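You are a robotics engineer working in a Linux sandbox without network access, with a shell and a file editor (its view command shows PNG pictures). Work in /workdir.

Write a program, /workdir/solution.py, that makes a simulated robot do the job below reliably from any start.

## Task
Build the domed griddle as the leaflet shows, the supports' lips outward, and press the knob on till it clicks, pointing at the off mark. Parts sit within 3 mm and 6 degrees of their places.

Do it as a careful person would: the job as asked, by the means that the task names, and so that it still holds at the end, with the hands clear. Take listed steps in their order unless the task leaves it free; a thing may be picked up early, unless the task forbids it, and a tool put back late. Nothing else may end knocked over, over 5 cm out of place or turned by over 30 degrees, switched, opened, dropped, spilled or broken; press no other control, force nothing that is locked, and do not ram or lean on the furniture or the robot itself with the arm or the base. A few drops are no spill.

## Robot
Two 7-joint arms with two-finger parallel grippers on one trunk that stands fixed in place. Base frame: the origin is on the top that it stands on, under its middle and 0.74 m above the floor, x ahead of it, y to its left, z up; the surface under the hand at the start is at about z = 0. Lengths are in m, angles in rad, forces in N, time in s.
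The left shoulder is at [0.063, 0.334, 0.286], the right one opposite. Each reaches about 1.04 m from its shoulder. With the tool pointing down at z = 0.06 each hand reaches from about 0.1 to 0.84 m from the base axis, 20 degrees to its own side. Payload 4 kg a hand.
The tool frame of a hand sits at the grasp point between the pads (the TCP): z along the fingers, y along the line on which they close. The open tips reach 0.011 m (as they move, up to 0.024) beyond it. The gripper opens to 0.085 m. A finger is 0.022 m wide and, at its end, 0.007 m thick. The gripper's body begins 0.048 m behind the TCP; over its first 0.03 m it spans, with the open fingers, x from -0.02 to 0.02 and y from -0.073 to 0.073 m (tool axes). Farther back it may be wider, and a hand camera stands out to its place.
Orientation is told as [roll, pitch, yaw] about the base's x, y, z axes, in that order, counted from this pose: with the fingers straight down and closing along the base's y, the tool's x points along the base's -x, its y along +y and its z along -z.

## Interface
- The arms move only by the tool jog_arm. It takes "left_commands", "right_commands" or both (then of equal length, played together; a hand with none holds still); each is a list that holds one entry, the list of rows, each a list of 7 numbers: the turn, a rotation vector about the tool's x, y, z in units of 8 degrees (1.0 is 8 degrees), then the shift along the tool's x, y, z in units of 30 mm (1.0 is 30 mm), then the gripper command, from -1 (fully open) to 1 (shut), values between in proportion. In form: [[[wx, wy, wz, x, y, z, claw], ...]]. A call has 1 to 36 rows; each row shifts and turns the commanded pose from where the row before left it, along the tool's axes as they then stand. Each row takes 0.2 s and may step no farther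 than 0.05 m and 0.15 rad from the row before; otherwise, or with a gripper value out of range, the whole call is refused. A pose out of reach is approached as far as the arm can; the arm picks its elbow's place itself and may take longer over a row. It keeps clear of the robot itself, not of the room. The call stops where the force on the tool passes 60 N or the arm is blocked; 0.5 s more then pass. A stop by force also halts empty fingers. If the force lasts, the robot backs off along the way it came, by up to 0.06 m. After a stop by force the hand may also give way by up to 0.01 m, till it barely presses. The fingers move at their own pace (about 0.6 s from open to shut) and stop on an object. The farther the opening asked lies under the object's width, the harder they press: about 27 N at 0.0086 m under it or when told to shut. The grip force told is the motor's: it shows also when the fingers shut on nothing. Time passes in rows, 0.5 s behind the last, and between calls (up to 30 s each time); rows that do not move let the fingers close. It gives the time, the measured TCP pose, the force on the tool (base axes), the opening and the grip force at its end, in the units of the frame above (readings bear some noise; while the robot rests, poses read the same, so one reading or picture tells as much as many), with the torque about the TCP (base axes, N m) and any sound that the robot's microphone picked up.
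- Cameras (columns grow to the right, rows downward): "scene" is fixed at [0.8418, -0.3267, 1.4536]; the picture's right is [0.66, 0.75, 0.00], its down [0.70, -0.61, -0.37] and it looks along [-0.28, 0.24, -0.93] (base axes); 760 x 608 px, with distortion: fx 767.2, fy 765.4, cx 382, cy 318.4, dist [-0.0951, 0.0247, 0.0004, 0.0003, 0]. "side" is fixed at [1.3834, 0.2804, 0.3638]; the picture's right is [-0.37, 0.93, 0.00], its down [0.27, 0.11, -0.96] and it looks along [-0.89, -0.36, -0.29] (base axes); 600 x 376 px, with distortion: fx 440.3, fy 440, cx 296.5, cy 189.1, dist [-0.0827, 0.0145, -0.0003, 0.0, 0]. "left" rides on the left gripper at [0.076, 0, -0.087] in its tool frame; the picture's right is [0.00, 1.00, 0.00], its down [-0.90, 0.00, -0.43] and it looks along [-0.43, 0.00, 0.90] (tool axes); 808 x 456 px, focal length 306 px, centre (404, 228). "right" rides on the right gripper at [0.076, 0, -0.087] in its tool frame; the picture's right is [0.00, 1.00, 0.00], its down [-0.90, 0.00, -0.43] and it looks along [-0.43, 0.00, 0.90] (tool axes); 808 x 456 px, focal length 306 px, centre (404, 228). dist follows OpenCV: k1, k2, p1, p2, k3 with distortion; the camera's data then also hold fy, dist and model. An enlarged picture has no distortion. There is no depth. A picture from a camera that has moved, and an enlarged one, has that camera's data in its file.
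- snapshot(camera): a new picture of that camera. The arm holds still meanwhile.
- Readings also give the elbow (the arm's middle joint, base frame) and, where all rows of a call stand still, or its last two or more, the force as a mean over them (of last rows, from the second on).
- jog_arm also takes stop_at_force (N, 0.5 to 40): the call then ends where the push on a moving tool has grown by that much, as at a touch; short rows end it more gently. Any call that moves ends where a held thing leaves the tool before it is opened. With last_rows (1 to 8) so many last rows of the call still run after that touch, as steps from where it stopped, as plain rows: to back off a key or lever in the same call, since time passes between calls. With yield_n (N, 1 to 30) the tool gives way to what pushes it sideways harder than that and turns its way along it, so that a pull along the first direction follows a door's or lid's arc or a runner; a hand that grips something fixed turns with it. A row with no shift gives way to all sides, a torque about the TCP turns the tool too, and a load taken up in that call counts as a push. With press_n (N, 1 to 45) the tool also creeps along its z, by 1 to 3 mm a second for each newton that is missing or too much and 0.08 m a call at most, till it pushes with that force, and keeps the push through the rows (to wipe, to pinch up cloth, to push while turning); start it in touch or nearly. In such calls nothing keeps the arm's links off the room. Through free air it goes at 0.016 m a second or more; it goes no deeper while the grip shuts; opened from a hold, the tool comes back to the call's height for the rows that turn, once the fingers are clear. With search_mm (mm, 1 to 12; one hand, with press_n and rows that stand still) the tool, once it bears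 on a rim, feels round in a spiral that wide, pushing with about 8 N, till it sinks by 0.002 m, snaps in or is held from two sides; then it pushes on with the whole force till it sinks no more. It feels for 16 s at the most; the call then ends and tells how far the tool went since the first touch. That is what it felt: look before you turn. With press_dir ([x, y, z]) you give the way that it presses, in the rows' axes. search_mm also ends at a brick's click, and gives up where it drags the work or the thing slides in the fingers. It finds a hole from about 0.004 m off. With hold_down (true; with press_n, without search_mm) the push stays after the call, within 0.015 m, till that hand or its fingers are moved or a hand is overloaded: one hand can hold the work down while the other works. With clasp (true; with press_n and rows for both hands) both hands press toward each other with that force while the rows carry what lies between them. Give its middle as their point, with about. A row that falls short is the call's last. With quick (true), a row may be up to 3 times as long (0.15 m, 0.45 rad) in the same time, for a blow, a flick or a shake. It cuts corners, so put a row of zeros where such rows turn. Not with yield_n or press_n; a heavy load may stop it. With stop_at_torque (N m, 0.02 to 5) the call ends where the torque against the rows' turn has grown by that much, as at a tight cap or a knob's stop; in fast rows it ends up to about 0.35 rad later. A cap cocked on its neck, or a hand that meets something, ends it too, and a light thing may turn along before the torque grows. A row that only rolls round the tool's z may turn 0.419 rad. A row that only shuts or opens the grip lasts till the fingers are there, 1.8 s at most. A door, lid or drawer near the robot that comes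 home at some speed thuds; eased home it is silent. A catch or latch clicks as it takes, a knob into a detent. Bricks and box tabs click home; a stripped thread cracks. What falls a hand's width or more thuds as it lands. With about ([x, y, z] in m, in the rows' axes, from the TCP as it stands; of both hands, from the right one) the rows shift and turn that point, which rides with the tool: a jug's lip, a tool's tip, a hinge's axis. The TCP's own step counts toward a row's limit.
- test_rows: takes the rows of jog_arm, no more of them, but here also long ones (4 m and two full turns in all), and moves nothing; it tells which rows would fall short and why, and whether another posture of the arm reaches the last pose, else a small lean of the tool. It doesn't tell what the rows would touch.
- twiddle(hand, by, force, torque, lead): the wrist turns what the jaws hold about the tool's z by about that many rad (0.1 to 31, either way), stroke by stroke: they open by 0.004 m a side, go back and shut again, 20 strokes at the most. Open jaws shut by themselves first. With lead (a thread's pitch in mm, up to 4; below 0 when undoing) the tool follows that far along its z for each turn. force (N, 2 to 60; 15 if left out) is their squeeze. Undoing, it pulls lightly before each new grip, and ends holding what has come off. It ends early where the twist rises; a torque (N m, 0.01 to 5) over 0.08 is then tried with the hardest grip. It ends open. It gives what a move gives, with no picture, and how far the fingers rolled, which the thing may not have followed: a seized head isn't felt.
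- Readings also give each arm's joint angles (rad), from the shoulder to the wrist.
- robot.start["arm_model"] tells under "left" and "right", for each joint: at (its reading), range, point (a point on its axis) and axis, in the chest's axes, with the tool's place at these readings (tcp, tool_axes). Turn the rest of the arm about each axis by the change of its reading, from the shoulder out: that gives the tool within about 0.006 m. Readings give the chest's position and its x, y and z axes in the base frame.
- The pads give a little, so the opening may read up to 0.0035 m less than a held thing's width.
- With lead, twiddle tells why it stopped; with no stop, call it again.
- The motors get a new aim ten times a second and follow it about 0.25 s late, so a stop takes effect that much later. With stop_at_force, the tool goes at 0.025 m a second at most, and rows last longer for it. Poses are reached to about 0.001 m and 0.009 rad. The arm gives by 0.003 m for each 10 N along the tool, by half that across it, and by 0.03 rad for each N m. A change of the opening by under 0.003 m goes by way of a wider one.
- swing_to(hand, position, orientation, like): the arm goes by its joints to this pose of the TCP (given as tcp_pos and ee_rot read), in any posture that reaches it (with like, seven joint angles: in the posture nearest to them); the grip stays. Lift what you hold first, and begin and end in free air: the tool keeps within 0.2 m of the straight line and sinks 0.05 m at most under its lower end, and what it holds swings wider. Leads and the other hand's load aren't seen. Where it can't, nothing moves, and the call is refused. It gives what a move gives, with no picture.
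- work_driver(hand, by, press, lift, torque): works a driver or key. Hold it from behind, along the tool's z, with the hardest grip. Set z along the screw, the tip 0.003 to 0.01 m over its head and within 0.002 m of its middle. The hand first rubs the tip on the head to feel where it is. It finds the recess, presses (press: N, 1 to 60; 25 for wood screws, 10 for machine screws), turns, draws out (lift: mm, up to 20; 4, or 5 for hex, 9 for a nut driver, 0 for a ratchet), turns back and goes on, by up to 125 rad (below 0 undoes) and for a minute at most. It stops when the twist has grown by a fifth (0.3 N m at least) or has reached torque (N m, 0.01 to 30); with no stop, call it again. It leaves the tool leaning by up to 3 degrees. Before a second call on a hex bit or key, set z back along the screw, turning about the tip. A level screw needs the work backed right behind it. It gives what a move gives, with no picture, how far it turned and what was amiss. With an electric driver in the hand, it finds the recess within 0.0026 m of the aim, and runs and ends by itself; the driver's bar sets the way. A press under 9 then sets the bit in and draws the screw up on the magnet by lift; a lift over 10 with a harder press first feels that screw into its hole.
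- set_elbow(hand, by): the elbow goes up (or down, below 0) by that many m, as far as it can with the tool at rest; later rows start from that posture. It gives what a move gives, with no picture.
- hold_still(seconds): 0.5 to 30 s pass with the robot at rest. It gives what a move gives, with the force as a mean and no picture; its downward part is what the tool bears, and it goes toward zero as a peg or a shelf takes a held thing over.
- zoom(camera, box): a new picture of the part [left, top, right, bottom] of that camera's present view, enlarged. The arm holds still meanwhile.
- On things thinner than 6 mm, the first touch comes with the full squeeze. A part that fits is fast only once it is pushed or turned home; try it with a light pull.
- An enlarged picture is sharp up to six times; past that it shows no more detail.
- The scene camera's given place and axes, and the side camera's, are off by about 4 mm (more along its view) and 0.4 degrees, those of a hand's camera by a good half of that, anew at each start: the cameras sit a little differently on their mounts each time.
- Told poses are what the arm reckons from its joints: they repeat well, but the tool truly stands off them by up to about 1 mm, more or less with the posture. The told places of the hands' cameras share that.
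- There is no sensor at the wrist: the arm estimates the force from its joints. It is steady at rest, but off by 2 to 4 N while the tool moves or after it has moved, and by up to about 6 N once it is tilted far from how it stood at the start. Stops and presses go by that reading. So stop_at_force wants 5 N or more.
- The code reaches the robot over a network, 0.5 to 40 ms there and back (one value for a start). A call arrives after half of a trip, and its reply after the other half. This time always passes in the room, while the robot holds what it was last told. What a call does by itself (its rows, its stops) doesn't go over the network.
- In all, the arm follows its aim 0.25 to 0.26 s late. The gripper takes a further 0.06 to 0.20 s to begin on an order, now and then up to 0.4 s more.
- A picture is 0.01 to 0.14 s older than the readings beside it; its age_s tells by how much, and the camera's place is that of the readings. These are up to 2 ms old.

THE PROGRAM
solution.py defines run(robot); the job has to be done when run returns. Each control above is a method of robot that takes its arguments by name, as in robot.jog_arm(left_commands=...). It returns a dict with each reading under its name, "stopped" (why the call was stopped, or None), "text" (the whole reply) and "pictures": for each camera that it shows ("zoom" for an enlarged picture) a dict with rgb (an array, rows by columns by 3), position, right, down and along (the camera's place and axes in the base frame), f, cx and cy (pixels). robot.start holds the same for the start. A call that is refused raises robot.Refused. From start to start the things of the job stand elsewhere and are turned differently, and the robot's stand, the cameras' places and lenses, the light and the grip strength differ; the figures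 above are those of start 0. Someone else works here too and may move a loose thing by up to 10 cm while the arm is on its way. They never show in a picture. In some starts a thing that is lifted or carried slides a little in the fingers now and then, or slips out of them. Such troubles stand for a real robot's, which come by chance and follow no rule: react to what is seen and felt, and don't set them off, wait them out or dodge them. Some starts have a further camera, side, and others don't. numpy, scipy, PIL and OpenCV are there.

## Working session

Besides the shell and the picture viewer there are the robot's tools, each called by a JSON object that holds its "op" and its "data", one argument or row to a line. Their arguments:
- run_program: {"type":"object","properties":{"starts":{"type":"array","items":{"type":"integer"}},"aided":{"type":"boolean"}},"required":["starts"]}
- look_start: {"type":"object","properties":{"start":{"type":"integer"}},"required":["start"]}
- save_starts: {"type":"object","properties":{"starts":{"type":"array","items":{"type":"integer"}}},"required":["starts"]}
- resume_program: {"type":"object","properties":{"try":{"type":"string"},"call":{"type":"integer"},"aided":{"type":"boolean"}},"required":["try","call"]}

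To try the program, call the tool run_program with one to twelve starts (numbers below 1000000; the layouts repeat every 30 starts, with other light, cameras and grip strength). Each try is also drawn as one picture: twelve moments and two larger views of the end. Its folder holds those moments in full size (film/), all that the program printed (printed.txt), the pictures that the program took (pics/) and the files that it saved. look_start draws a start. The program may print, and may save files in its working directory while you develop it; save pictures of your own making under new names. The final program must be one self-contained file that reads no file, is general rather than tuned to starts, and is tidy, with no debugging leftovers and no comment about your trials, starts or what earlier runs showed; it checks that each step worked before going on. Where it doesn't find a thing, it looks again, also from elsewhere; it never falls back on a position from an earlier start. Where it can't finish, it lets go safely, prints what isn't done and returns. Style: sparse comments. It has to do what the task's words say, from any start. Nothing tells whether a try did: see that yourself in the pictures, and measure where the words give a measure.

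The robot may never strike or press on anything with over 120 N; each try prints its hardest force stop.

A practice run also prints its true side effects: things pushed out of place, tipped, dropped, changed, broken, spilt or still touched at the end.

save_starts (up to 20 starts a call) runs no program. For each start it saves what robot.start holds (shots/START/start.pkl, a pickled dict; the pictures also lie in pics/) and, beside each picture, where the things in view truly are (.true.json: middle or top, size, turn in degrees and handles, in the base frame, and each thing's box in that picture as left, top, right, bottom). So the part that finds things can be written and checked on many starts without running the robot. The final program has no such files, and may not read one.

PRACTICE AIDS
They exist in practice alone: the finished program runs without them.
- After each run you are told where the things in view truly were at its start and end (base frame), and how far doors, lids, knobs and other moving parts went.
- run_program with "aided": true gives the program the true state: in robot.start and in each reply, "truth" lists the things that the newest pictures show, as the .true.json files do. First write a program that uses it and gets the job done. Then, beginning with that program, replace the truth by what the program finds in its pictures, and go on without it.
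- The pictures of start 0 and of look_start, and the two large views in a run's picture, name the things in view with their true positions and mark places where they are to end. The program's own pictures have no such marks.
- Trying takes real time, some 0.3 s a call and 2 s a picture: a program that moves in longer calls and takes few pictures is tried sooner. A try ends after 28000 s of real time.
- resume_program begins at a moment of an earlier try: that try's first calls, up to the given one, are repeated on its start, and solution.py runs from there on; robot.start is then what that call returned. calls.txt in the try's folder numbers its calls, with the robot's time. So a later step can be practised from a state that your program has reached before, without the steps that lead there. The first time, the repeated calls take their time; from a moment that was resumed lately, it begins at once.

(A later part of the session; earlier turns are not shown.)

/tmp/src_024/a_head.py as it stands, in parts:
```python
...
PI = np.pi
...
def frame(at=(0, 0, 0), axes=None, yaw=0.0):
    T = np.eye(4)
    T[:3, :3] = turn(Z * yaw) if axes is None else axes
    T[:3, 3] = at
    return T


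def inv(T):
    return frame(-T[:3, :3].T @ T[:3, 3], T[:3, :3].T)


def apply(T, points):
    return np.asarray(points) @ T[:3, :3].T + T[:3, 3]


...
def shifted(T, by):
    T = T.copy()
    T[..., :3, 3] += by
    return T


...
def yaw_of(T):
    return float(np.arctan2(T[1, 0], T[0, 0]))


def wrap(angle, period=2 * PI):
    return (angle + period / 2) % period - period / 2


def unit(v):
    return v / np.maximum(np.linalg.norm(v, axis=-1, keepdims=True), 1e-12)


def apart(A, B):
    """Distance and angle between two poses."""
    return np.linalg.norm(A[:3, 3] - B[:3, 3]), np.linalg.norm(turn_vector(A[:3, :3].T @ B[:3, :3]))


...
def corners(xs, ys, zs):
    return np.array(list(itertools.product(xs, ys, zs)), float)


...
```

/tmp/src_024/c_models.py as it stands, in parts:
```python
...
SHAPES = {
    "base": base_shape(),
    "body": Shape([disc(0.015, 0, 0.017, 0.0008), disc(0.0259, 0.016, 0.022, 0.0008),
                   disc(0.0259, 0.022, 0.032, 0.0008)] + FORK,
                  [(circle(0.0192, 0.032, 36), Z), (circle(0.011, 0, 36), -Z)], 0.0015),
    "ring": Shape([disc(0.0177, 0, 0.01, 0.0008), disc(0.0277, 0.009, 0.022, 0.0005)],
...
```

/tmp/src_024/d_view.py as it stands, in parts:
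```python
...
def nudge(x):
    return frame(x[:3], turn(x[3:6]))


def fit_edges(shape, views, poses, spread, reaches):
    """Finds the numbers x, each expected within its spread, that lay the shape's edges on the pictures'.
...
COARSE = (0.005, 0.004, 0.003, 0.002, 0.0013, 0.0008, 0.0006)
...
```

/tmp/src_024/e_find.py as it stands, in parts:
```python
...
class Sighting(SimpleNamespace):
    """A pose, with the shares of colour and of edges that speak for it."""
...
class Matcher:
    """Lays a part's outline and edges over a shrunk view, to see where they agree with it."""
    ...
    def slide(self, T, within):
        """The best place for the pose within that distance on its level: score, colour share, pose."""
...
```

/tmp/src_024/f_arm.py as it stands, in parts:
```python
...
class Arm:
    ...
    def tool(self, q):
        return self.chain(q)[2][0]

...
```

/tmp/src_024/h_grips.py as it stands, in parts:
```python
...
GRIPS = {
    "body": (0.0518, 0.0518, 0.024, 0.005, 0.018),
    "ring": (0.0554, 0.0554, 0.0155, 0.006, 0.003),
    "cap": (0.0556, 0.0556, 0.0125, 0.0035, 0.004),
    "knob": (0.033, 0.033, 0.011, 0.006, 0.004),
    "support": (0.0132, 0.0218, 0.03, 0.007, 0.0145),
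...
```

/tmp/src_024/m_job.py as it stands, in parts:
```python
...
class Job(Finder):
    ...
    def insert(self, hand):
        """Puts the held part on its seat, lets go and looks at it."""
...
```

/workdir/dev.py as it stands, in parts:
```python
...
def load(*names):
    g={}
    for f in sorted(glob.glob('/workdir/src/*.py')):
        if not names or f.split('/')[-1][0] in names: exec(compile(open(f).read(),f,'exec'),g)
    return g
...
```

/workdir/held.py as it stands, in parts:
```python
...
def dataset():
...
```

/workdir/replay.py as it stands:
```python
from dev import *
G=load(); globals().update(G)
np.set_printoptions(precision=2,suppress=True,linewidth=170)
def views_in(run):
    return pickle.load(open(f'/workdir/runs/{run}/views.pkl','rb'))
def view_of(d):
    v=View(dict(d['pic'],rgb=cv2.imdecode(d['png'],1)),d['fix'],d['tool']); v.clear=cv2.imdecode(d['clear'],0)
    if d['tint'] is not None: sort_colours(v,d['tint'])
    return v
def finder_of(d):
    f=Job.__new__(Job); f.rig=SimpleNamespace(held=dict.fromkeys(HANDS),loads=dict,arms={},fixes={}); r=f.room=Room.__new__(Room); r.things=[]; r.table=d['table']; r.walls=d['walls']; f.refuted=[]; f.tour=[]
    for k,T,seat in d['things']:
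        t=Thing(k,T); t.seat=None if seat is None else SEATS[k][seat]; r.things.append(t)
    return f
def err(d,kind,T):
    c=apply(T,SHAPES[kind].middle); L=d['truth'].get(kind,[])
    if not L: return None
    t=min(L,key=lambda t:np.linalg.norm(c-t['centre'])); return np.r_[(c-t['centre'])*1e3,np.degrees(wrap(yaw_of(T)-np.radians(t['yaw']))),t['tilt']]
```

View /tmp/m.png

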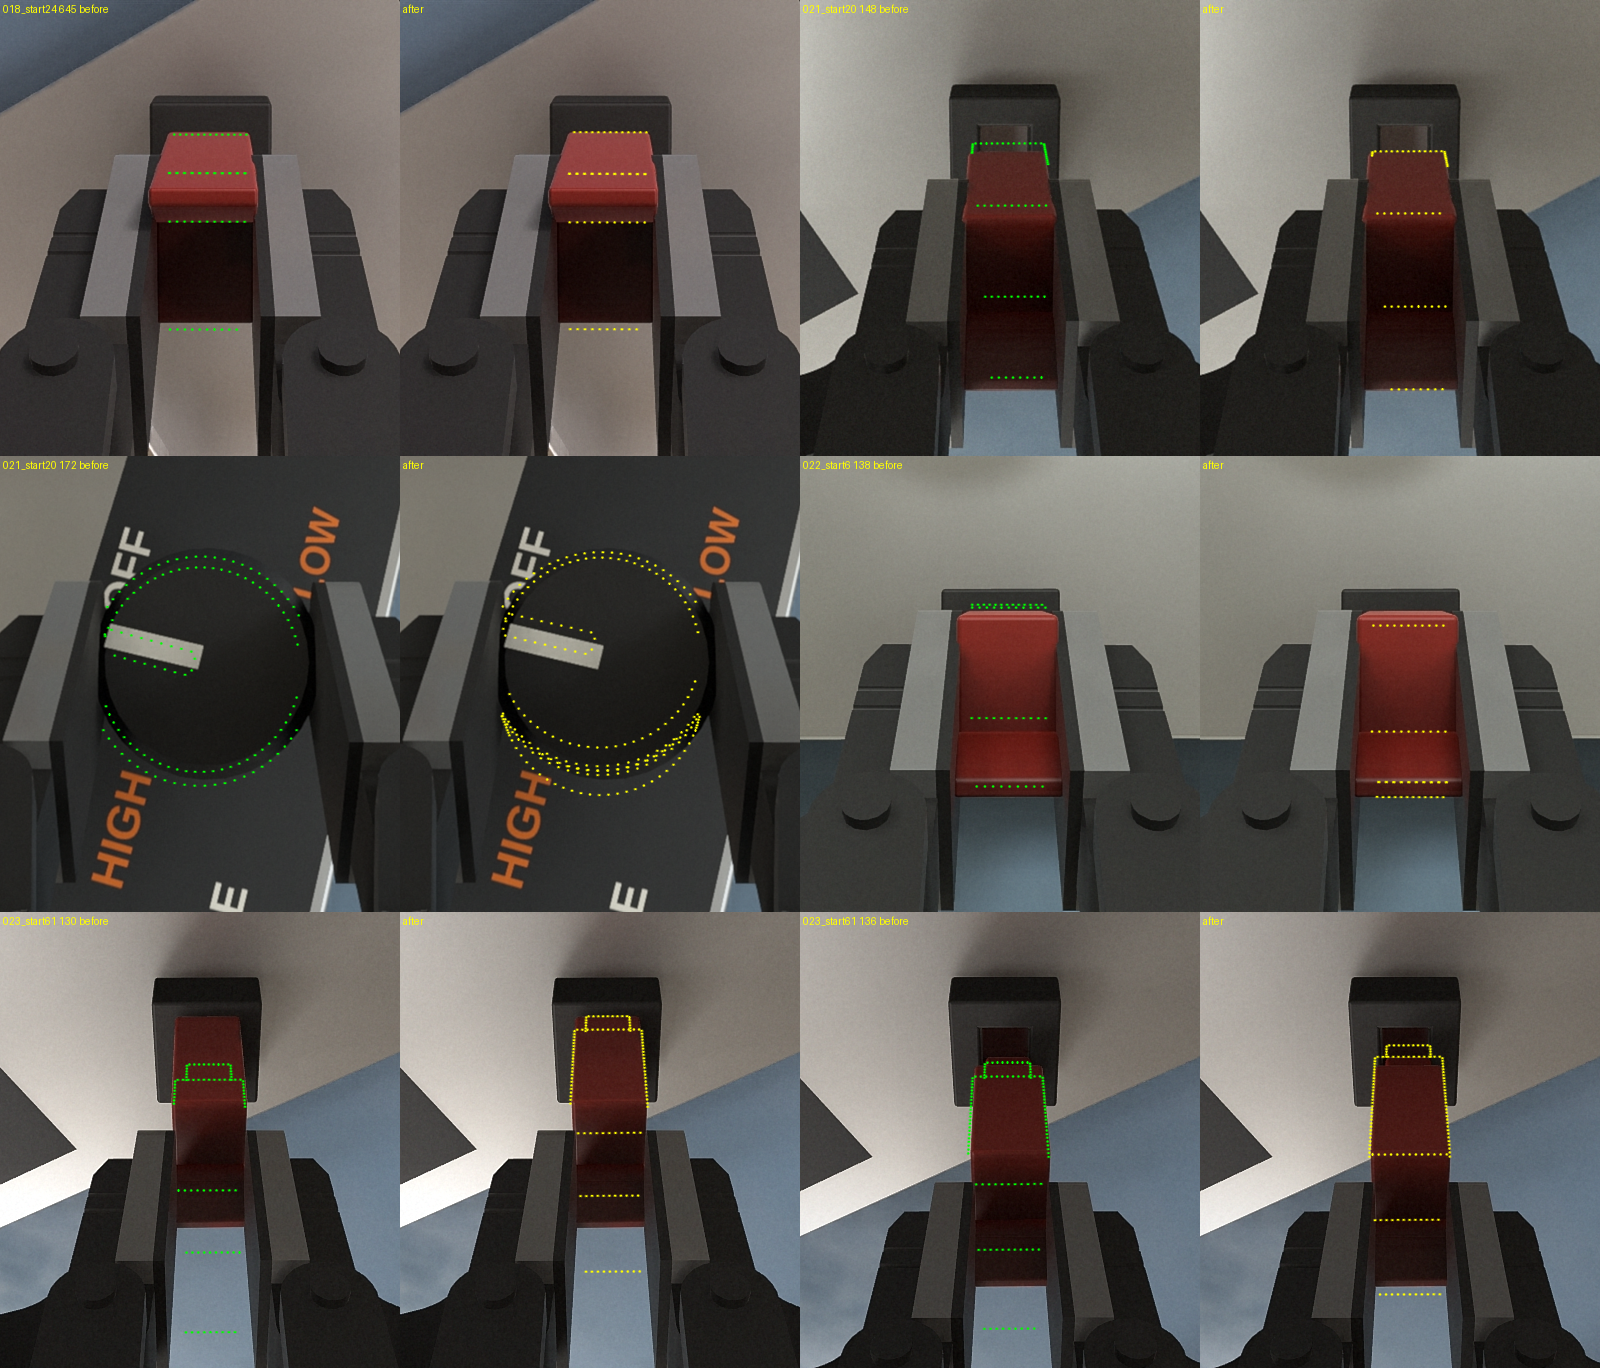

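```bash
cd /workdir && export OMP_NUM_THREADS=1 OPENBLAS_NUM_THREADS=1 && cat > /tmp/k1.py <<'E'
import sys; sys.path.insert(0,'/workdir')
from held import *
from multiprocessing import Pool
def tr(d,T):
    c=apply(T,SHAPES[d['kind']].middle); L=[t for t in d['truth'].get(d['kind'],[]) if np.linalg.norm(c-t['centre'])<0.03]
    if not L: return None
    t=L[-1]; return np.r_[(c-t['centre'])*1e3,np.degrees(wrap(yaw_of(T)-np.radians(t['yaw']))),np.degrees(np.arccos(T[2,2]*.999999)),t['tilt']]
def both(d,before=None):
    view=view_of(d); kind=d['kind']; shape=SHAPES[kind]; before=d['grip'] if before is None else before
    down, view.blockers = unit(view.tool[2, :3] * [-1, 0, -1]), []
    pivot = frame(apply(before, GRIPS[kind][2] * Z), np.c_[np.cross(Y, down), Y, down])
    spread = (0.001, 0.0005, 0.004, 0.01, 0.1, 0.02, 0.2 if kind in ("body", "knob") else 1e-4)
    matcher = Matcher(kind, view, apply(view.tool @ before, shape.middle), 0)
    def fit(guess):
        def grip(x): return pivot @ nudge(x) @ inv(pivot) @ guess @ frame(yaw=x[6])
        x, share = fit_edges(shape, [view], lambda y: [view.tool @ grip(y)], spread, COARSE[1:])
        score, colour, _ = matcher.slide(view.tool @ grip(x), 0)
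        return Sighting(score=score, colour=colour, edges=share, pose=grip(x))
    seen = fit(before)
    slides = [pivot @ nudge([x, 0, z, 0, pitch, 0]) @ inv(pivot) @ before for x, z, pitch in corners((-0.006, 0, 0.006), (-0.006, 0, 0.006), (-0.3, 0, 0.3))]
    rival = max(map(fit, slides + [before @ frame(yaw=PI)]), key=lambda s: s.score)
    return [(s.score,s.colour,s.edges,bool(s),*apart(before,s.pose),tr(d,view.tool@s.pose)) for s in (seen,rival)]
D=dataset()
def work(i):
    d=D[i]; return (d['run'],d['call'],d['kind'],tr(d,d['tool']@d['grip']),*both(d))
if __name__=='__main__':
    cv2.setNumThreads(1)
    with Pool(2) as P: R=P.map(work,range(len(D)),8)
    pickle.dump(R,open('/tmp/k1.pkl','wb'))
    f=lambda s:f"sc{s[0]:.2f} c{s[1]:.2f} e{s[2]:.2f} {s[4]*1e3:.1f}mm/{np.degrees(s[5]):.0f} {np.round(s[6],1) if s[6] is not None else None}"
    for run,call,kind,e0,s,r in R:
        if e0 is None: print(run,call,kind,'no truth'); continue
        if np.linalg.norm(e0[:3])>2.5 or abs(e0[5]-e0[4])>3 or (r[0]>1.15*s[0] or not s[3]) and (r[4]>0.003 or r[5]>0.08): print(run[:3]+'_'+run[9:],call,kind,np.round(e0,1),'|',f(s),'|',f(r))
E
python3 /tmp/k1.py | sed -e 's/  */ /g; s/\[ /[/g; s/ \]/]/g'
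```

```text
017_5 53 ring [2.7 0.9 -0.1 -101. 0.3 0.] | sc0.18 c0.65 e0.77 0.5mm/1 [2.8 0.9 -0.6 -101. 0.3 0.] | sc0.18 c0.65 e0.77 0.5mm/180 [2.8 0.9 -0.6 79. 0.3 0.]
017_5 60 ring [3.5 0.9 -0.1 -100.8 0.4 8.] | sc0.19 c0.79 e0.71 2.2mm/7 [2.8 0.5 -0. -100.6 7.1 8.] | sc0.19 c0.79 e0.71 2.2mm/7 [2.8 0.5 -0. -100.6 7.1 8.]
018_0 130 support [-1.6 2. -0.2 -0.2 0.3 0.] | sc0.42 c0.53 e0.66 1.0mm/2 [-1.8 1.7 -0.6 -0.3 1.8 0.] | sc0.42 c0.61 e0.50 4.2mm/15 [-4.3 6.5 -5. -0.2 15.3 0.]
018_24 120 support [0.3 -0.8 2.5 -0.3 0.3 1.] | sc0.42 c0.72 e0.83 1.7mm/0 [0.4 -0.8 0.8 -0.3 0.6 1.] | sc0.42 c0.72 e0.84 2.2mm/0 [0.2 -1. 0.4 -0.3 0.4 1.]
018_24 645 support [0.2 -0.8 2.8 0.6 0.3 0.] | sc0.20 c0.56 e0.46 0.7mm/1 [0. -0.8 2.6 0.6 1.3 0.] | sc0.20 c0.56 e0.46 0.7mm/1 [0. -0.8 2.6 0.6 1.3 0.]
018_24 651 support [2. 0.5 -5.6 0.5 0.4 4.] | sc0.26 c0.63 e0.56 0.4mm/1 [1.9 0.4 -5.3 0.6 0.8 4.] | sc0.26 c0.63 e0.56 0.4mm/1 [1.9 0.4 -5.3 0.6 0.8 4.]
018_28 136 support [-0.1 -0.1 3. -0. 0.1 1.] | sc0.49 c0.71 e0.79 2.7mm/1 [-0.1 -0.1 0.3 -0. 0.7 1.] | sc0.49 c0.74 e0.74 3.5mm/2 [0.3 -0.1 -0.4 -0.1 1.4 1.]
018_28 177 support [-0.2 0.5 2.6 0.1 0.3 1.] | sc0.49 c0.73 e0.77 2.7mm/0 [-0.5 0.5 -0.1 0. 0.4 1.] | sc0.49 c0.73 e0.77 2.7mm/0 [-0.5 0.5 -0.1 0. 0.4 1.]
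018_3 151 support [-0.1 2.2 2.2 -0. 0.1 1.] | sc0.23 c0.55 e0.76 2.6mm/2 [0.1 2. -0.4 -0.1 1.9 1.] | sc0.23 c0.57 e0.64 6.3mm/3 [0.2 1.6 -3.8 -0.1 3. 1.]
018_3 210 support [-0. -0.1 6. 0.2 0.2 0.] | sc0.29 c0.59 e0.38 2.3mm/3 [-0.5 -0.1 4.4 0.3 2.8 0.] | sc0.34 c0.70 e0.69 4.9mm/0 [-0.1 -0.2 1. 0.3 0.4 0.]
018_3 219 support [-1.9 0.5 5.9 -0.2 0.2 0.] | sc0.32 c0.63 e0.78 0.3mm/0 [-2. 0.5 5.6 -0.2 0.2 0.] | sc0.34 c0.72 e0.41 9.4mm/3 [3.3 0.1 -2.7 -0.2 3. 0.]
018_3 228 support [-2.7 -0.2 5.5 -0.3 0.2 0.] | sc0.32 c0.61 e0.77 0.5mm/0 [-2.7 -0.3 6. -0.2 0.2 0.] | sc0.35 c0.73 e0.43 8.8mm/3 [2.6 -0.7 -2.4 -0.3 2.7 0.]
018_3 237 support [-2.6 0.1 5.5 -0.1 0.2 0.] | sc0.32 c0.62 e0.74 0.1mm/0 [-2.6 0. 5.5 -0. 0.2 0.] | sc0.35 c0.74 e0.40 9.5mm/3 [2.7 -0.4 -3.1 -0.1 2.7 0.]
018_3 246 support [-2.2 0.1 5. -0.2 0.2 1.] | sc0.33 c0.63 e0.74 0.1mm/0 [-2.3 0.1 5.1 -0.2 0.2 1.] | sc0.35 c0.73 e0.41 9.3mm/3 [3. -0.3 -3.4 -0.2 3. 1.]
018_3 255 support [-2.2 0.2 5.7 -0.2 0.2 0.] | sc0.32 c0.63 e0.74 0.3mm/0 [-2.1 0.3 5.9 -0.2 0.2 0.] | sc0.35 c0.72 e0.42 9.0mm/3 [3.1 -0.4 -2.4 -0.1 2.6 0.]
018_9 73 ring [2.2 1.1 0.5 -12.7 0.1 0.] | sc0.17 c0.59 e0.73 0.1mm/0 [2.3 1.2 0.5 -12.7 0.4 0.] | sc0.17 c0.59 e0.73 0.1mm/0 [2.3 1.2 0.5 -12.7 0.4 0.]
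019_16 71 body [-0.4 -1.1 -0.5 -1.1 0.2 4.] | sc0.11 c0.31 e0.77 1.5mm/2 [-0.1 -0.4 0.8 1. 1.3 4.] | sc0.11 c0.31 e0.77 1.5mm/2 [-0.1 -0.4 0.8 1. 1.3 4.]
019_18 262 support [-0.5 -0.4 5.4 0.5 0.4 1.] | sc0.21 c0.52 e0.32 0.8mm/1 [-0.5 -0.4 4.6 0.5 1. 1.] | sc0.31 c0.74 e0.63 6.1mm/1 [-0.7 -0.5 -0.8 0.6 1.2 1.]
019_2 187 support [0.8 1.3 0.9 -0.3 0.2 4.] | sc0.48 c0.67 e0.80 1.6mm/3 [0.8 1.6 0.2 -0.2 3. 4.] | sc0.50 c0.77 e0.73 7.2mm/2 [-4.1 -2.3 2. -0.3 2.1 4.]
019_4 148 support [-1.2 0. 3.1 0.2 0.3 0.] | sc0.47 c0.72 e0.80 2.8mm/1 [-1. 0.4 0.4 0.3 1. 0.] | sc0.47 c0.73 e0.79 3.2mm/1 [-1.3 0.2 -0.1 0.3 1.1 0.]
020_1 93 cap [-0.2 0.1 3.8 101.4 0.1 1.] | sc0.17 c0.66 e0.81 2.9mm/1 [0.2 -0.3 1. 101.4 0.8 1.] | sc0.17 c0.66 e0.81 2.9mm/1 [0.2 -0.3 1. 101.4 0.8 1.]
020_10 405 support [3.5 -2.5 -1.5 -0.1 0.1 165.] | sc0.07 c0.30 e0.21 1.0mm/2 [3.8 -2.6 -1.1 -0.1 1.5 165.] | sc0.17 c0.44 e0.47 7.2mm/2 [-2.1 0.7 -2.3 -0.1 1.7 165.]
020_10 411 support [0.3 -0.5 -11.3 -0.5 0.4 178.] | sc0.20 c0.64 e0.58 1.4mm/1 [0.5 -0.6 -10.2 -0.5 0.9 178.] | sc0.22 c0.58 e0.76 9.3mm/15 [-1.4 0.5 -9.3 -0.4 15.7 178.]
020_12 71 body [0.9 0.3 0.3 -0.7 0.1 4.] | sc0.15 c0.61 e0.74 1.0mm/1 [1.1 0.2 1.2 0.5 0.8 4.] | sc0.15 c0.61 e0.71 2.0mm/1 [0.9 0.6 2.2 0.1 0.8 4.]
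020_15 29 body [-1.8 2.9 0.8 -3.1 0.2 0.] | sc0.01 c-0.34 e0.57 3.0mm/2 [-1.8 2.8 -2.4 -4. 2.2 0.] | sc0.01 c-0.35 e0.56 4.2mm/4 [-2.1 3.4 -3.5 -3.5 3.7 0.]
020_15 36 body [-1.4 2.7 -2.9 -4.2 0.2 9.] | sc0.05 c-0.06 e0.63 2.1mm/5 [-1.1 2. -2. -4.1 4.6 9.] | sc0.05 c-0.06 e0.63 2.1mm/5 [-1.1 2. -2. -4.1 4.6 9.]
020_15 45 body [-1.4 2.7 -3.1 -4. 0.4 11.] | sc0.04 c-0.09 e0.47 1.7mm/2 [-1.3 2.7 -4.9 -2.4 1.7 11.] | sc0.05 c-0.05 e0.42 7.6mm/3 [-3.2 7.8 -8.8 -1.8 2.7 11.]
020_15 284 support [-1.2 -2.1 2.2 -179.4 0.3 0.] | sc0.37 c0.66 e0.85 1.5mm/3 [-1.1 -1.9 1.5 -179.4 2.9 0.] | sc0.38 c0.66 e0.75 1.6mm/180 [-1.2 -2.1 0.6 0.6 0.7 0.]
020_15 350 support [-0.8 -0.5 4.9 -0. 0.2 0.] | sc0.25 c0.53 e0.38 1.7mm/3 [-0.7 -0.2 4.2 0. 2.6 0.] | sc0.35 c0.72 e0.81 6.2mm/0 [-0.8 -0.4 -1.3 0. 0.4 0.]
020_15 358 support [1. 2.2 3.5 0.5 0.3 0.] | sc0.34 c0.63 e0.77 0.9mm/0 [0.9 2.3 2.6 0.7 0.4 0.] | sc0.35 c0.72 e0.50 9.9mm/1 [-1.4 -3. -4.8 0.5 0.9 0.]
020_15 366 support [0.5 2.5 3.5 0.6 0.4 0.] | sc0.33 c0.62 e0.77 0.6mm/0 [0.6 2.5 4.1 0.5 0.6 0.] | sc0.34 c0.72 e0.61 9.2mm/1 [-1.8 -2.7 -4. 0.6 0.9 0.]
020_15 374 support [1.2 2.6 4.7 -0.1 0.2 1.] | sc0.33 c0.62 e0.75 0.5mm/0 [1.2 2.8 4.3 0. 0.2 1.] | sc0.35 c0.70 e0.75 3.0mm/1 [1. 2.2 1.9 -0.1 1.5 1.]
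020_15 383 support [1.2 3.1 4. 0.5 0.2 1.] | sc0.32 c0.60 e0.74 0.4mm/0 [1.1 3.1 4.4 0.6 0.2 1.] | sc0.34 c0.71 e0.51 9.7mm/1 [-1.2 -2.2 -3.8 0.5 0.6 1.]
020_15 392 support [1.4 2.4 4.2 0.6 0.1 1.] | sc0.33 c0.61 e0.76 0.8mm/0 [1.4 2.3 5. 0.6 0.2 1.] | sc0.35 c0.72 e0.53 9.1mm/1 [-0.9 -2.9 -3.2 0.5 0.9 1.]
020_29 347 knob [1.6 0.5 2. 2.3 0.6 0.] | sc0.15 c0.47 e0.91 0.8mm/2 [1.5 0.2 1.3 0.6 1.2 0.] | sc0.15 c0.47 e0.91 0.8mm/2 [1.5 0.2 1.3 0.6 1.2 0.]
020_3 343 support [-0. 0.2 3.5 0.1 0.5 2.] | sc0.26 c0.51 e0.93 1.6mm/2 [0.1 0.9 3.3 0.2 2.2 2.] | sc0.27 c0.57 e0.69 5.0mm/2 [0.1 0.6 -1.3 0.1 2.6 2.]
020_3 352 support [-0.3 1. 3.8 0.2 0.4 1.] | sc0.26 c0.51 e0.90 0.8mm/0 [-0.3 0.6 4.5 0.3 0.3 1.] | sc0.26 c0.51 e0.90 0.8mm/0 [-0.3 0.6 4.5 0.3 0.3 1.]
021_20 172 knob [0.5 0.6 -0.4 -2.1 0.4 0.] | sc0.12 c0.53 e0.47 0.6mm/2 [0.2 0.4 -0.9 -3.9 1.9 0.] | sc0.15 c0.54 e0.37 3.3mm/17 [0.6 0.7 0.1 -1.1 16.8 0.]
021_22 38 body [-1.4 0.2 -2.5 -4. 0.4 18.] | sc0.07 c0.41 e0.30 0.6mm/1 [-1.5 0.3 -3.1 -4.8 0.6 18.] | sc0.11 c0.42 e0.80 7.5mm/18 [1. -0.4 0.7 -0.7 18. 18.]
021_22 81 ring [0.4 0.1 7.1 161.5 0.2 0.] | sc0.10 c0.47 e0.38 1.5mm/5 [0.4 0.2 6. 161.6 5.1 0.] | sc0.20 c0.66 e0.85 6.3mm/1 [1. -0.2 0.8 161.5 0.8 0.]
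021_22 186 support [1.5 1. 2.9 0.4 0.4 0.] | sc0.26 c0.62 e0.60 3.3mm/0 [1.4 0.6 -0.4 0.4 0.4 0.] | sc0.26 c0.62 e0.60 3.3mm/0 [1.4 0.6 -0.4 0.4 0.4 0.]
021_9 145 support [-0.1 -0.1 2.6 -0.4 0.5 0.] | sc0.26 c0.56 e0.68 0.9mm/1 [0. -0.3 1.8 -0.4 1.2 0.] | sc0.28 c0.63 e0.72 3.3mm/0 [-0.4 0. -0.7 -0.5 0.3 0.]
022_2 29 body [1. 1.6 1.8 0.5 0.3 1.] | sc0.11 c0.44 e0.73 2.4mm/1 [0.8 0.9 -0.7 0.3 1.2 1.] | sc0.11 c0.44 e0.73 2.4mm/1 [0.8 0.9 -0.7 0.3 1.2 1.]
022_3 75 cap [1.9 -1.3 4.1 55.9 0.2 0.] | sc0.22 c0.77 e0.88 2.2mm/0 [1.7 -1.4 1.9 55.9 0.1 0.] | sc0.22 c0.77 e0.87 2.6mm/0 [1.4 -1.3 1.6 55.9 0.2 0.]
022_3 161 support [2.5 0.1 -1.3 0.3 0.1 0.] | sc0.25 c0.59 e0.68 2.2mm/2 [1.9 0.1 -2.8 0.3 2.5 0.] | sc0.25 c0.59 e0.68 2.2mm/2 [1.9 0.1 -2.8 0.3 2.5 0.]
022_4 176 support [1.2 1. 2.8 -0.3 0.3 0.] | sc0.39 c0.72 e0.85 3.2mm/1 [0.7 0.7 -0.3 -0.3 0.9 0.] | sc0.39 c0.73 e0.85 4.3mm/1 [1.1 0.9 -1.5 -0.3 1.1 0.]
022_4 198 support [-0.3 0.4 3.5 0.3 0.4 1.] | sc0.30 c0.65 e0.87 1.7mm/2 [-0.5 0.4 2. 0.2 1.9 1.] | sc0.30 c0.65 e0.87 1.7mm/2 [-0.5 0.4 2. 0.2 1.9 1.]
022_4 223 knob [-0.3 0.6 0.7 -0.9 0.3 4.] | sc0.14 c0.35 e0.88 0.6mm/4 [-0.7 0.7 0.2 -0.2 4.1 4.] | sc0.14 c0.37 e0.72 6.8mm/2 [-6. -0.6 -3.1 -0.7 1.6 4.]
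022_5 52 ring [4.1 1. -0.2 -100.8 0.3 0.] | sc0.17 c0.60 e0.72 0.7mm/0 [3.8 1. 0.4 -100.8 0.5 0.] | sc0.17 c0.60 e0.72 0.7mm/180 [3.8 1. 0.4 79.2 0.5 0.]
022_5 60 ring [4.8 1.2 0.2 -98.2 0.2 12.] | sc0.14 c0.70 e0.53 1.8mm/4 [4.6 1. -1.3 -98.1 3.9 12.] | sc0.18 c0.82 e0.70 9.9mm/15 [-1.8 -1. -1.5 -97.3 14.7 12.]
022_5 66 ring [-2. -0.5 -1.9 -99.2 0.2 3.] | sc0.20 c0.82 e0.68 0.1mm/0 [-1.9 -0.5 -2. -99.2 0.2 3.] | sc0.20 c0.82 e0.68 0.1mm/0 [-1.9 -0.5 -2. -99.2 0.2 3.]
022_5 155 support [2.3 1.5 0.1 0. 0.2 1.] | sc0.33 c0.69 e0.61 1.1mm/2 [2.2 1.2 0.5 -0.1 1.4 1.] | sc0.33 c0.69 e0.61 1.1mm/2 [2.2 1.2 0.5 -0.1 1.4 1.]
022_6 138 support [-0.3 0.2 -0. -0.4 0.3 0.] | sc0.18 c0.55 e0.36 0.5mm/1 [-0.3 0.2 -0.4 -0.4 0.8 0.] | sc0.22 c0.60 e0.77 14.3mm/17 [6.3 0.2 -1.7 -0.4 17. 0.]
023_60 182 support [1. 0.4 2.6 -0.2 0.2 1.] | sc0.39 c0.65 e0.84 1.6mm/2 [0.4 0.3 1.7 -0.2 1.3 1.] | sc0.39 c0.65 e0.84 1.6mm/2 [0.4 0.3 1.7 -0.2 1.3 1.]
023_61 130 support [-0.1 -0.1 22.3 -0.5 0.4 0.] | sc0.03 c0.07 e0.34 0.8mm/1 [-0.1 -0.2 22.9 -0.6 0.4 0.] | sc0.24 c0.46 e0.59 10.5mm/2 [6.1 1.8 14.8 -0.4 1.7 0.]
023_61 136 support [6.1 2. 12.4 0.6 0.1 3.] | sc0.26 c0.48 e0.67 1.3mm/2 [6.3 1.9 11.7 0.4 1.8 3.] | sc0.35 c0.67 e0.70 6.9mm/0 [6.1 1.8 5.6 0.5 0.5 3.]
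023_61 142 support [5.7 1.1 5.3 -0.1 0.3 3.] | sc0.37 c0.65 e0.73 0.2mm/0 [5.5 1.2 5.2 -0.1 0.5 3.] | sc0.41 c0.74 e0.68 6.5mm/18 [1.4 -0.2 -1.5 -0.2 18.5 3.]
023_61 151 support [5.1 1. 5.2 0.7 0.2 1.] | sc0.38 c0.67 e0.83 1.0mm/1 [4.9 1.1 5.8 0.8 1.5 1.] | sc0.42 c0.80 e0.75 8.3mm/1 [-0.3 -0.6 -1.3 0.7 0.7 1.]
023_61 160 support [3.5 1.4 5.1 -0.2 0.2 3.] | sc0.42 c0.73 e0.78 0.9mm/1 [3.7 1.2 4.6 -0.4 1.3 3.] | sc0.42 c0.73 e0.78 0.9mm/1 [3.7 1.2 4.6 -0.4 1.3 3.]
023_61 181 support [-0.2 1.1 3.4 0.7 0.1 0.] | sc0.22 c0.56 e0.58 0.8mm/0 [-0.2 1.3 2.6 0.7 0.1 0.] | sc0.24 c0.52 e0.67 6.9mm/17 [-1.3 -3.3 -3.9 0.7 17.2 0.]
023_61 205 knob [1.8 2.7 0. 0.8 0.3 0.] | sc0.15 c0.35 e0.78 0.6mm/1 [1.8 2.6 0.6 0.1 0.1 0.] | sc0.15 c0.35 e0.78 0.6mm/1 [1.8 2.6 0.6 0.1 0.1 0.]
023_66 96 support [0.2 0.4 3.3 -0. 0.5 0.] | sc0.24 c0.54 e0.43 0.4mm/1 [0.3 0.5 3.2 0. 1.3 0.] | sc0.32 c0.73 e0.70 4.4mm/2 [-0.1 0.5 -1. 0.1 1.1 0.]
023_68 117 support [-2.1 1.4 -0.9 -0.6 0.4 0.] | sc0.39 c0.68 e0.74 0.2mm/0 [-2.2 1.4 -0.8 -0.6 0.7 0.] | sc0.39 c0.68 e0.74 0.2mm/0 [-2.2 1.4 -0.8 -0.6 0.7 0.]
023_69 62 ring [2.5 0.2 0.5 -10.2 0.2 8.] | sc0.19 c0.79 e0.76 1.6mm/7 [2.1 0.3 0.2 -10.2 7.1 8.] | sc0.19 c0.79 e0.76 1.6mm/7 [2.1 0.3 0.2 -10.2 7.1 8.]
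025_102 32 body [-1. -2.2 -0.9 -0. 0.3 1.] | sc0.09 c0.26 e0.90 1.9mm/1 [-0.8 -2.3 1.1 0.4 0.6 1.] | sc0.09 c0.26 e0.90 1.9mm/1 [-0.8 -2.3 1.1 0.4 0.6 1.]
025_106 160 support [-0.8 -1.4 2.1 -0.5 0.2 0.] | sc0.43 c0.73 e0.82 2.2mm/1 [-0.7 -1. 0. -0.5 0.6 0.] | sc0.43 c0.76 e0.74 3.0mm/1 [-0.8 -1.4 -0.8 -0.5 0.8 0.]
025_106 233 support [-0.1 0.6 2.8 -0.4 0.1 1.] | sc0.28 c0.62 e0.87 1.9mm/1 [0.5 1.2 1.2 -0.4 0.6 1.] | sc0.28 c0.62 e0.87 1.9mm/1 [0.5 1.2 1.2 -0.4 0.6 1.]
025_111 30 body [1.9 -0.8 1.5 0. 0.2 0.] | sc0.12 c0.47 e0.82 1.2mm/0 [1.1 -0.1 1.2 0.2 0.2 0.] | sc0.12 c0.47 e0.82 1.2mm/0 [1.1 -0.1 1.2 0.2 0.2 0.]
```

```bash
cd /workdir && export OMP_NUM_THREADS=1 OPENBLAS_NUM_THREADS=1 && cat > /tmp/k2.py <<'E'
import sys; sys.path.insert(0,'/workdir'); sys.path.insert(0,'/tmp')
from k1 import *
def cands(d,before,pitch,xs):
    view=view_of(d); kind=d['kind']; shape=SHAPES[kind]
    down, view.blockers = unit(view.tool[2, :3] * [-1, 0, -1]), []
    pivot = frame(apply(before, GRIPS[kind][2] * Z), np.c_[np.cross(Y, down), Y, down])
    spread = (xs, 0.0005, 0.004, 0.01, pitch, 0.02, 0.2 if kind in ("body", "knob") else 1e-4)
    matcher = Matcher(kind, view, apply(view.tool @ before, shape.middle), 0)
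    def fit(guess,reach=COARSE[1:]):
        def grip(x): return pivot @ nudge(x) @ inv(pivot) @ guess @ frame(yaw=x[6])
        x, share = fit_edges(shape, [view], lambda y: [view.tool @ grip(y)], spread, reach)
        score, colour, _ = matcher.slide(view.tool @ grip(x), 0)
        return Sighting(score=score, colour=colour, edges=share, pose=grip(x))
    S=[fit(before)]+[fit(shifted(before,z*down),COARSE[2:]) for z in np.arange(-0.006,0.0241,0.003)]
    return [(s.score,s.colour,s.edges,bool(s),*apart(before,s.pose),tr(d,view.tool@s.pose)) for s in S]
first={}
for i,d in enumerate(D):
    p=D[i-1]
    first[i]=not(i and p['run']==d['run'] and p['kind']==d['kind'] and d['call']-p['call']<11)
def work(a):
    i,up=a; d=D[i]; down=unit(d['tool'][2,:3]*[-1,0,-1]); b=shifted(d['grip'],-up*down)
    return dict(i=i,up=up,run=d['run'],call=d['call'],kind=d['kind'],e0=tr(d,d['tool']@d['grip']),old=both(d,b),new={k:cands(d,b,*k) for k in ((0.1,0.001),(0.03,0.001))})
if __name__=='__main__':
    cv2.setNumThreads(1); rng=np.random.default_rng(0)
    J=[(i,up) for i,d in enumerate(D) if first[i] and d['kind'] in('support','knob') for up in (0,rng.uniform(0.002,0.012))]
    with Pool(2) as P: R=P.map(work,J,8)
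    pickle.dump(R,open('/tmp/k2.pkl','wb')); print(len(R))
E
time python3 /tmp/k2.py; cat > /tmp/k3.py <<'E'
import pickle,numpy as np
np.set_printoptions(precision=1,suppress=True,linewidth=170)
R=[r for r in pickle.load(open('/tmp/k2.pkl','rb')) if r['e0'] is not None and r['e0'][5]<30 and abs(r['e0'][3])<90]
def rep(name,pick,show=False):
    for kind in('support','knob'):
        for slid in(0,1):
            E=[]
            for r in R:
                if r['kind']==kind and (r['up']>0)==slid:
                    s=pick(r); e=s[6] if s[6] is not None else np.full(6,30.)
                    E.append([np.hypot(*e[:2]),abs(e[2]),abs(e[4]-e[5]),not s[3]])
                    if show and (E[-1][0]>3 or E[-1][1]>3.5 or not s[3]): print('   ',r['run'],r['call'],round(r['up']*1e3,1),r['e0'],e,np.round(s[:4],2).tolist())
            E=np.array(E); print(name,kind,slid,len(E),'xy>3',(E[:,0]>3).sum(),'z>3.5',(E[:,1]>3.5).sum(),'z>2',(E[:,1]>2).sum(),'pitch>5',(E[:,2]>5).sum(),'rej',E[:,3].sum(),'rms',np.sqrt((E[:,:3]**2).mean(0)).round(2).tolist())
def old(r):
    s,v=r['old']; return v if v[0]>1.15*s[0] or not s[3] else s
rep('old',old)
for k in R[0]['new']:
    for m in(1.0,1.05,1.15):
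        def new(r):
            S=r['new'][k]; s=S[0]; v=max(S[1:],key=lambda s:s[0]); return v if v[0]>m*s[0] or not s[3] else s
        rep(f'{k}{m}',new,k[0]==0.03 and m==1.05)
E
python3 /tmp/k3.py
```

```text
536
old support 0 201 xy>3 2 z>3.5 1 z>2 8 pitch>5 1 rej 0.0 rms [1.19, 1.37, 1.56]
old support 1 201 xy>3 42 z>3.5 57 z>2 81 pitch>5 20 rej 1.0 rms [2.81, 4.22, 5.5]
old knob 0 65 xy>3 1 z>3.5 0 z>2 0 pitch>5 1 rej 0.0 rms [0.97, 0.74, 2.16]
old knob 1 65 xy>3 11 z>3.5 10 z>2 13 pitch>5 3 rej 0.0 rms [2.28, 2.45, 3.54]
(0.1, 0.001)1.0 support 0 201 xy>3 0 z>3.5 7 z>2 11 pitch>5 0 rej 0.0 rms [1.01, 1.13, 0.97]
(0.1, 0.001)1.0 support 1 201 xy>3 1 z>3.5 5 z>2 20 pitch>5 0 rej 0.0 rms [1.0, 1.29, 0.95]
(0.1, 0.001)1.0 knob 0 65 xy>3 1 z>3.5 0 z>2 3 pitch>5 0 rej 0.0 rms [0.99, 0.98, 0.66]
(0.1, 0.001)1.0 knob 1 65 xy>3 1 z>3.5 1 z>2 4 pitch>5 0 rej 0.0 rms [1.0, 1.07, 0.62]
(0.1, 0.001)1.05 support 0 201 xy>3 0 z>3.5 3 z>2 10 pitch>5 0 rej 0.0 rms [0.99, 1.0, 0.91]
(0.1, 0.001)1.05 support 1 201 xy>3 1 z>3.5 6 z>2 20 pitch>5 0 rej 0.0 rms [1.0, 1.35, 0.97]
(0.1, 0.001)1.05 knob 0 65 xy>3 1 z>3.5 0 z>2 2 pitch>5 0 rej 0.0 rms [0.98, 0.92, 0.66]
(0.1, 0.001)1.05 knob 1 65 xy>3 1 z>3.5 1 z>2 4 pitch>5 0 rej 0.0 rms [1.01, 1.48, 0.63]
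(0.1, 0.001)1.15 support 0 201 xy>3 0 z>3.5 1 z>2 8 pitch>5 0 rej 0.0 rms [1.01, 0.92, 1.0]
(0.1, 0.001)1.15 support 1 201 xy>3 1 z>3.5 16 z>2 27 pitch>5 0 rej 0.0 rms [1.02, 1.85, 1.06]
(0.1, 0.001)1.15 knob 0 65 xy>3 1 z>3.5 0 z>2 0 pitch>5 0 rej 0.0 rms [0.97, 0.75, 0.63]
(0.1, 0.001)1.15 knob 1 65 xy>3 1 z>3.5 2 z>2 4 pitch>5 0 rej 0.0 rms [1.0, 1.52, 0.65]
(0.03, 0.001)1.0 support 0 201 xy>3 0 z>3.5 2 z>2 6 pitch>5 0 rej 0.0 rms [1.02, 0.99, 0.6]
(0.03, 0.001)1.0 support 1 201 xy>3 0 z>3.5 3 z>2 12 pitch>5 0 rej 0.0 rms [1.01, 1.22, 0.59]
(0.03, 0.001)1.0 knob 0 65 xy>3 1 z>3.5 1 z>2 3 pitch>5 0 rej 0.0 rms [0.97, 1.24, 0.62]
(0.03, 0.001)1.0 knob 1 65 xy>3 1 z>3.5 1 z>2 4 pitch>5 0 rej 0.0 rms [0.97, 1.05, 0.6]
    022_start4 198 0.0 [-0.3  0.4  3.5  0.3  0.4  1. ] [-0.7  0.6  4.3  0.2  1.2  1. ] [0.3, 0.65, 0.89, 1.0]
    023_start67 123 0.0 [-0.2  0.7  0.7 -0.3  0.2  0. ] [-0.3  1.  -4.2 -0.2  0.4  0. ] [0.24, 0.69, 0.46, 1.0]
(0.03, 0.001)1.05 support 0 201 xy>3 0 z>3.5 2 z>2 8 pitch>5 0 rej 0.0 rms [0.99, 0.97, 0.6]
    021_start20 148 6.2 [ 1.3  0.1 -0.3  0.1  0.1  0. ] [1.1 0.2 4.  0.2 0.2 0. ] [0.25, 0.55, 0.68, 1.0]
    022_start6 138 9.1 [-0.3  0.2 -0.  -0.4  0.3  0. ] [ 0.4  0.2  4.5 -0.4  0.9  0. ] [0.2, 0.56, 0.8, 1.0]
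    023_start61 130 9.7 [-0.1 -0.1 22.3 -0.5  0.4  0. ] [-0.   0.   8.9 -0.4  0.3  0. ] [0.19, 0.46, 0.49, 1.0]
(0.03, 0.001)1.05 support 1 201 xy>3 0 z>3.5 3 z>2 14 pitch>5 0 rej 0.0 rms [1.0, 1.24, 0.58]
    021_start20 172 0.0 [ 0.5  0.6 -0.4 -2.1  0.4  0. ] [ 0.2  0.2  6.7 -2.4  0.6  0. ] [0.13, 0.51, 0.56, 1.0]
    023_start61 205 0.0 [1.8 2.7 0.  0.8 0.3 0. ] [1.8 2.6 0.6 0.1 0.2 0. ] [0.15, 0.35, 0.77, 1.0]
(0.03, 0.001)1.05 knob 0 65 xy>3 1 z>3.5 1 z>2 1 pitch>5 0 rej 0.0 rms [0.96, 1.13, 0.63]
    021_start20 172 10.3 [ 0.5  0.6 -0.4 -2.1  0.4  0. ] [ 0.3  0.5  9.5 -3.2  0.4  0. ] [0.11, 0.5, 0.53, 1.0]
    023_start61 205 7.9 [1.8 2.7 0.  0.8 0.3 0. ] [1.8 2.6 0.6 0.1 0.1 0. ] [0.14, 0.35, 0.78, 1.0]
(0.03, 0.001)1.05 knob 1 65 xy>3 1 z>3.5 1 z>2 4 pitch>5 0 rej 0.0 rms [0.99, 1.49, 0.6]
(0.03, 0.001)1.15 support 0 201 xy>3 0 z>3.5 2 z>2 9 pitch>5 0 rej 0.0 rms [1.0, 0.98, 0.61]
(0.03, 0.001)1.15 support 1 201 xy>3 0 z>3.5 11 z>2 22 pitch>5 0 rej 0.0 rms [1.01, 1.67, 0.59]
(0.03, 0.001)1.15 knob 0 65 xy>3 1 z>3.5 0 z>2 0 pitch>5 0 rej 0.0 rms [0.96, 0.77, 0.63]
(0.03, 0.001)1.15 knob 1 65 xy>3 1 z>3.5 2 z>2 4 pitch>5 0 rej 0.0 rms [0.98, 1.53, 0.61]
real	3m19.584s
user	6m21.412s
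sys	0m11.883s
```

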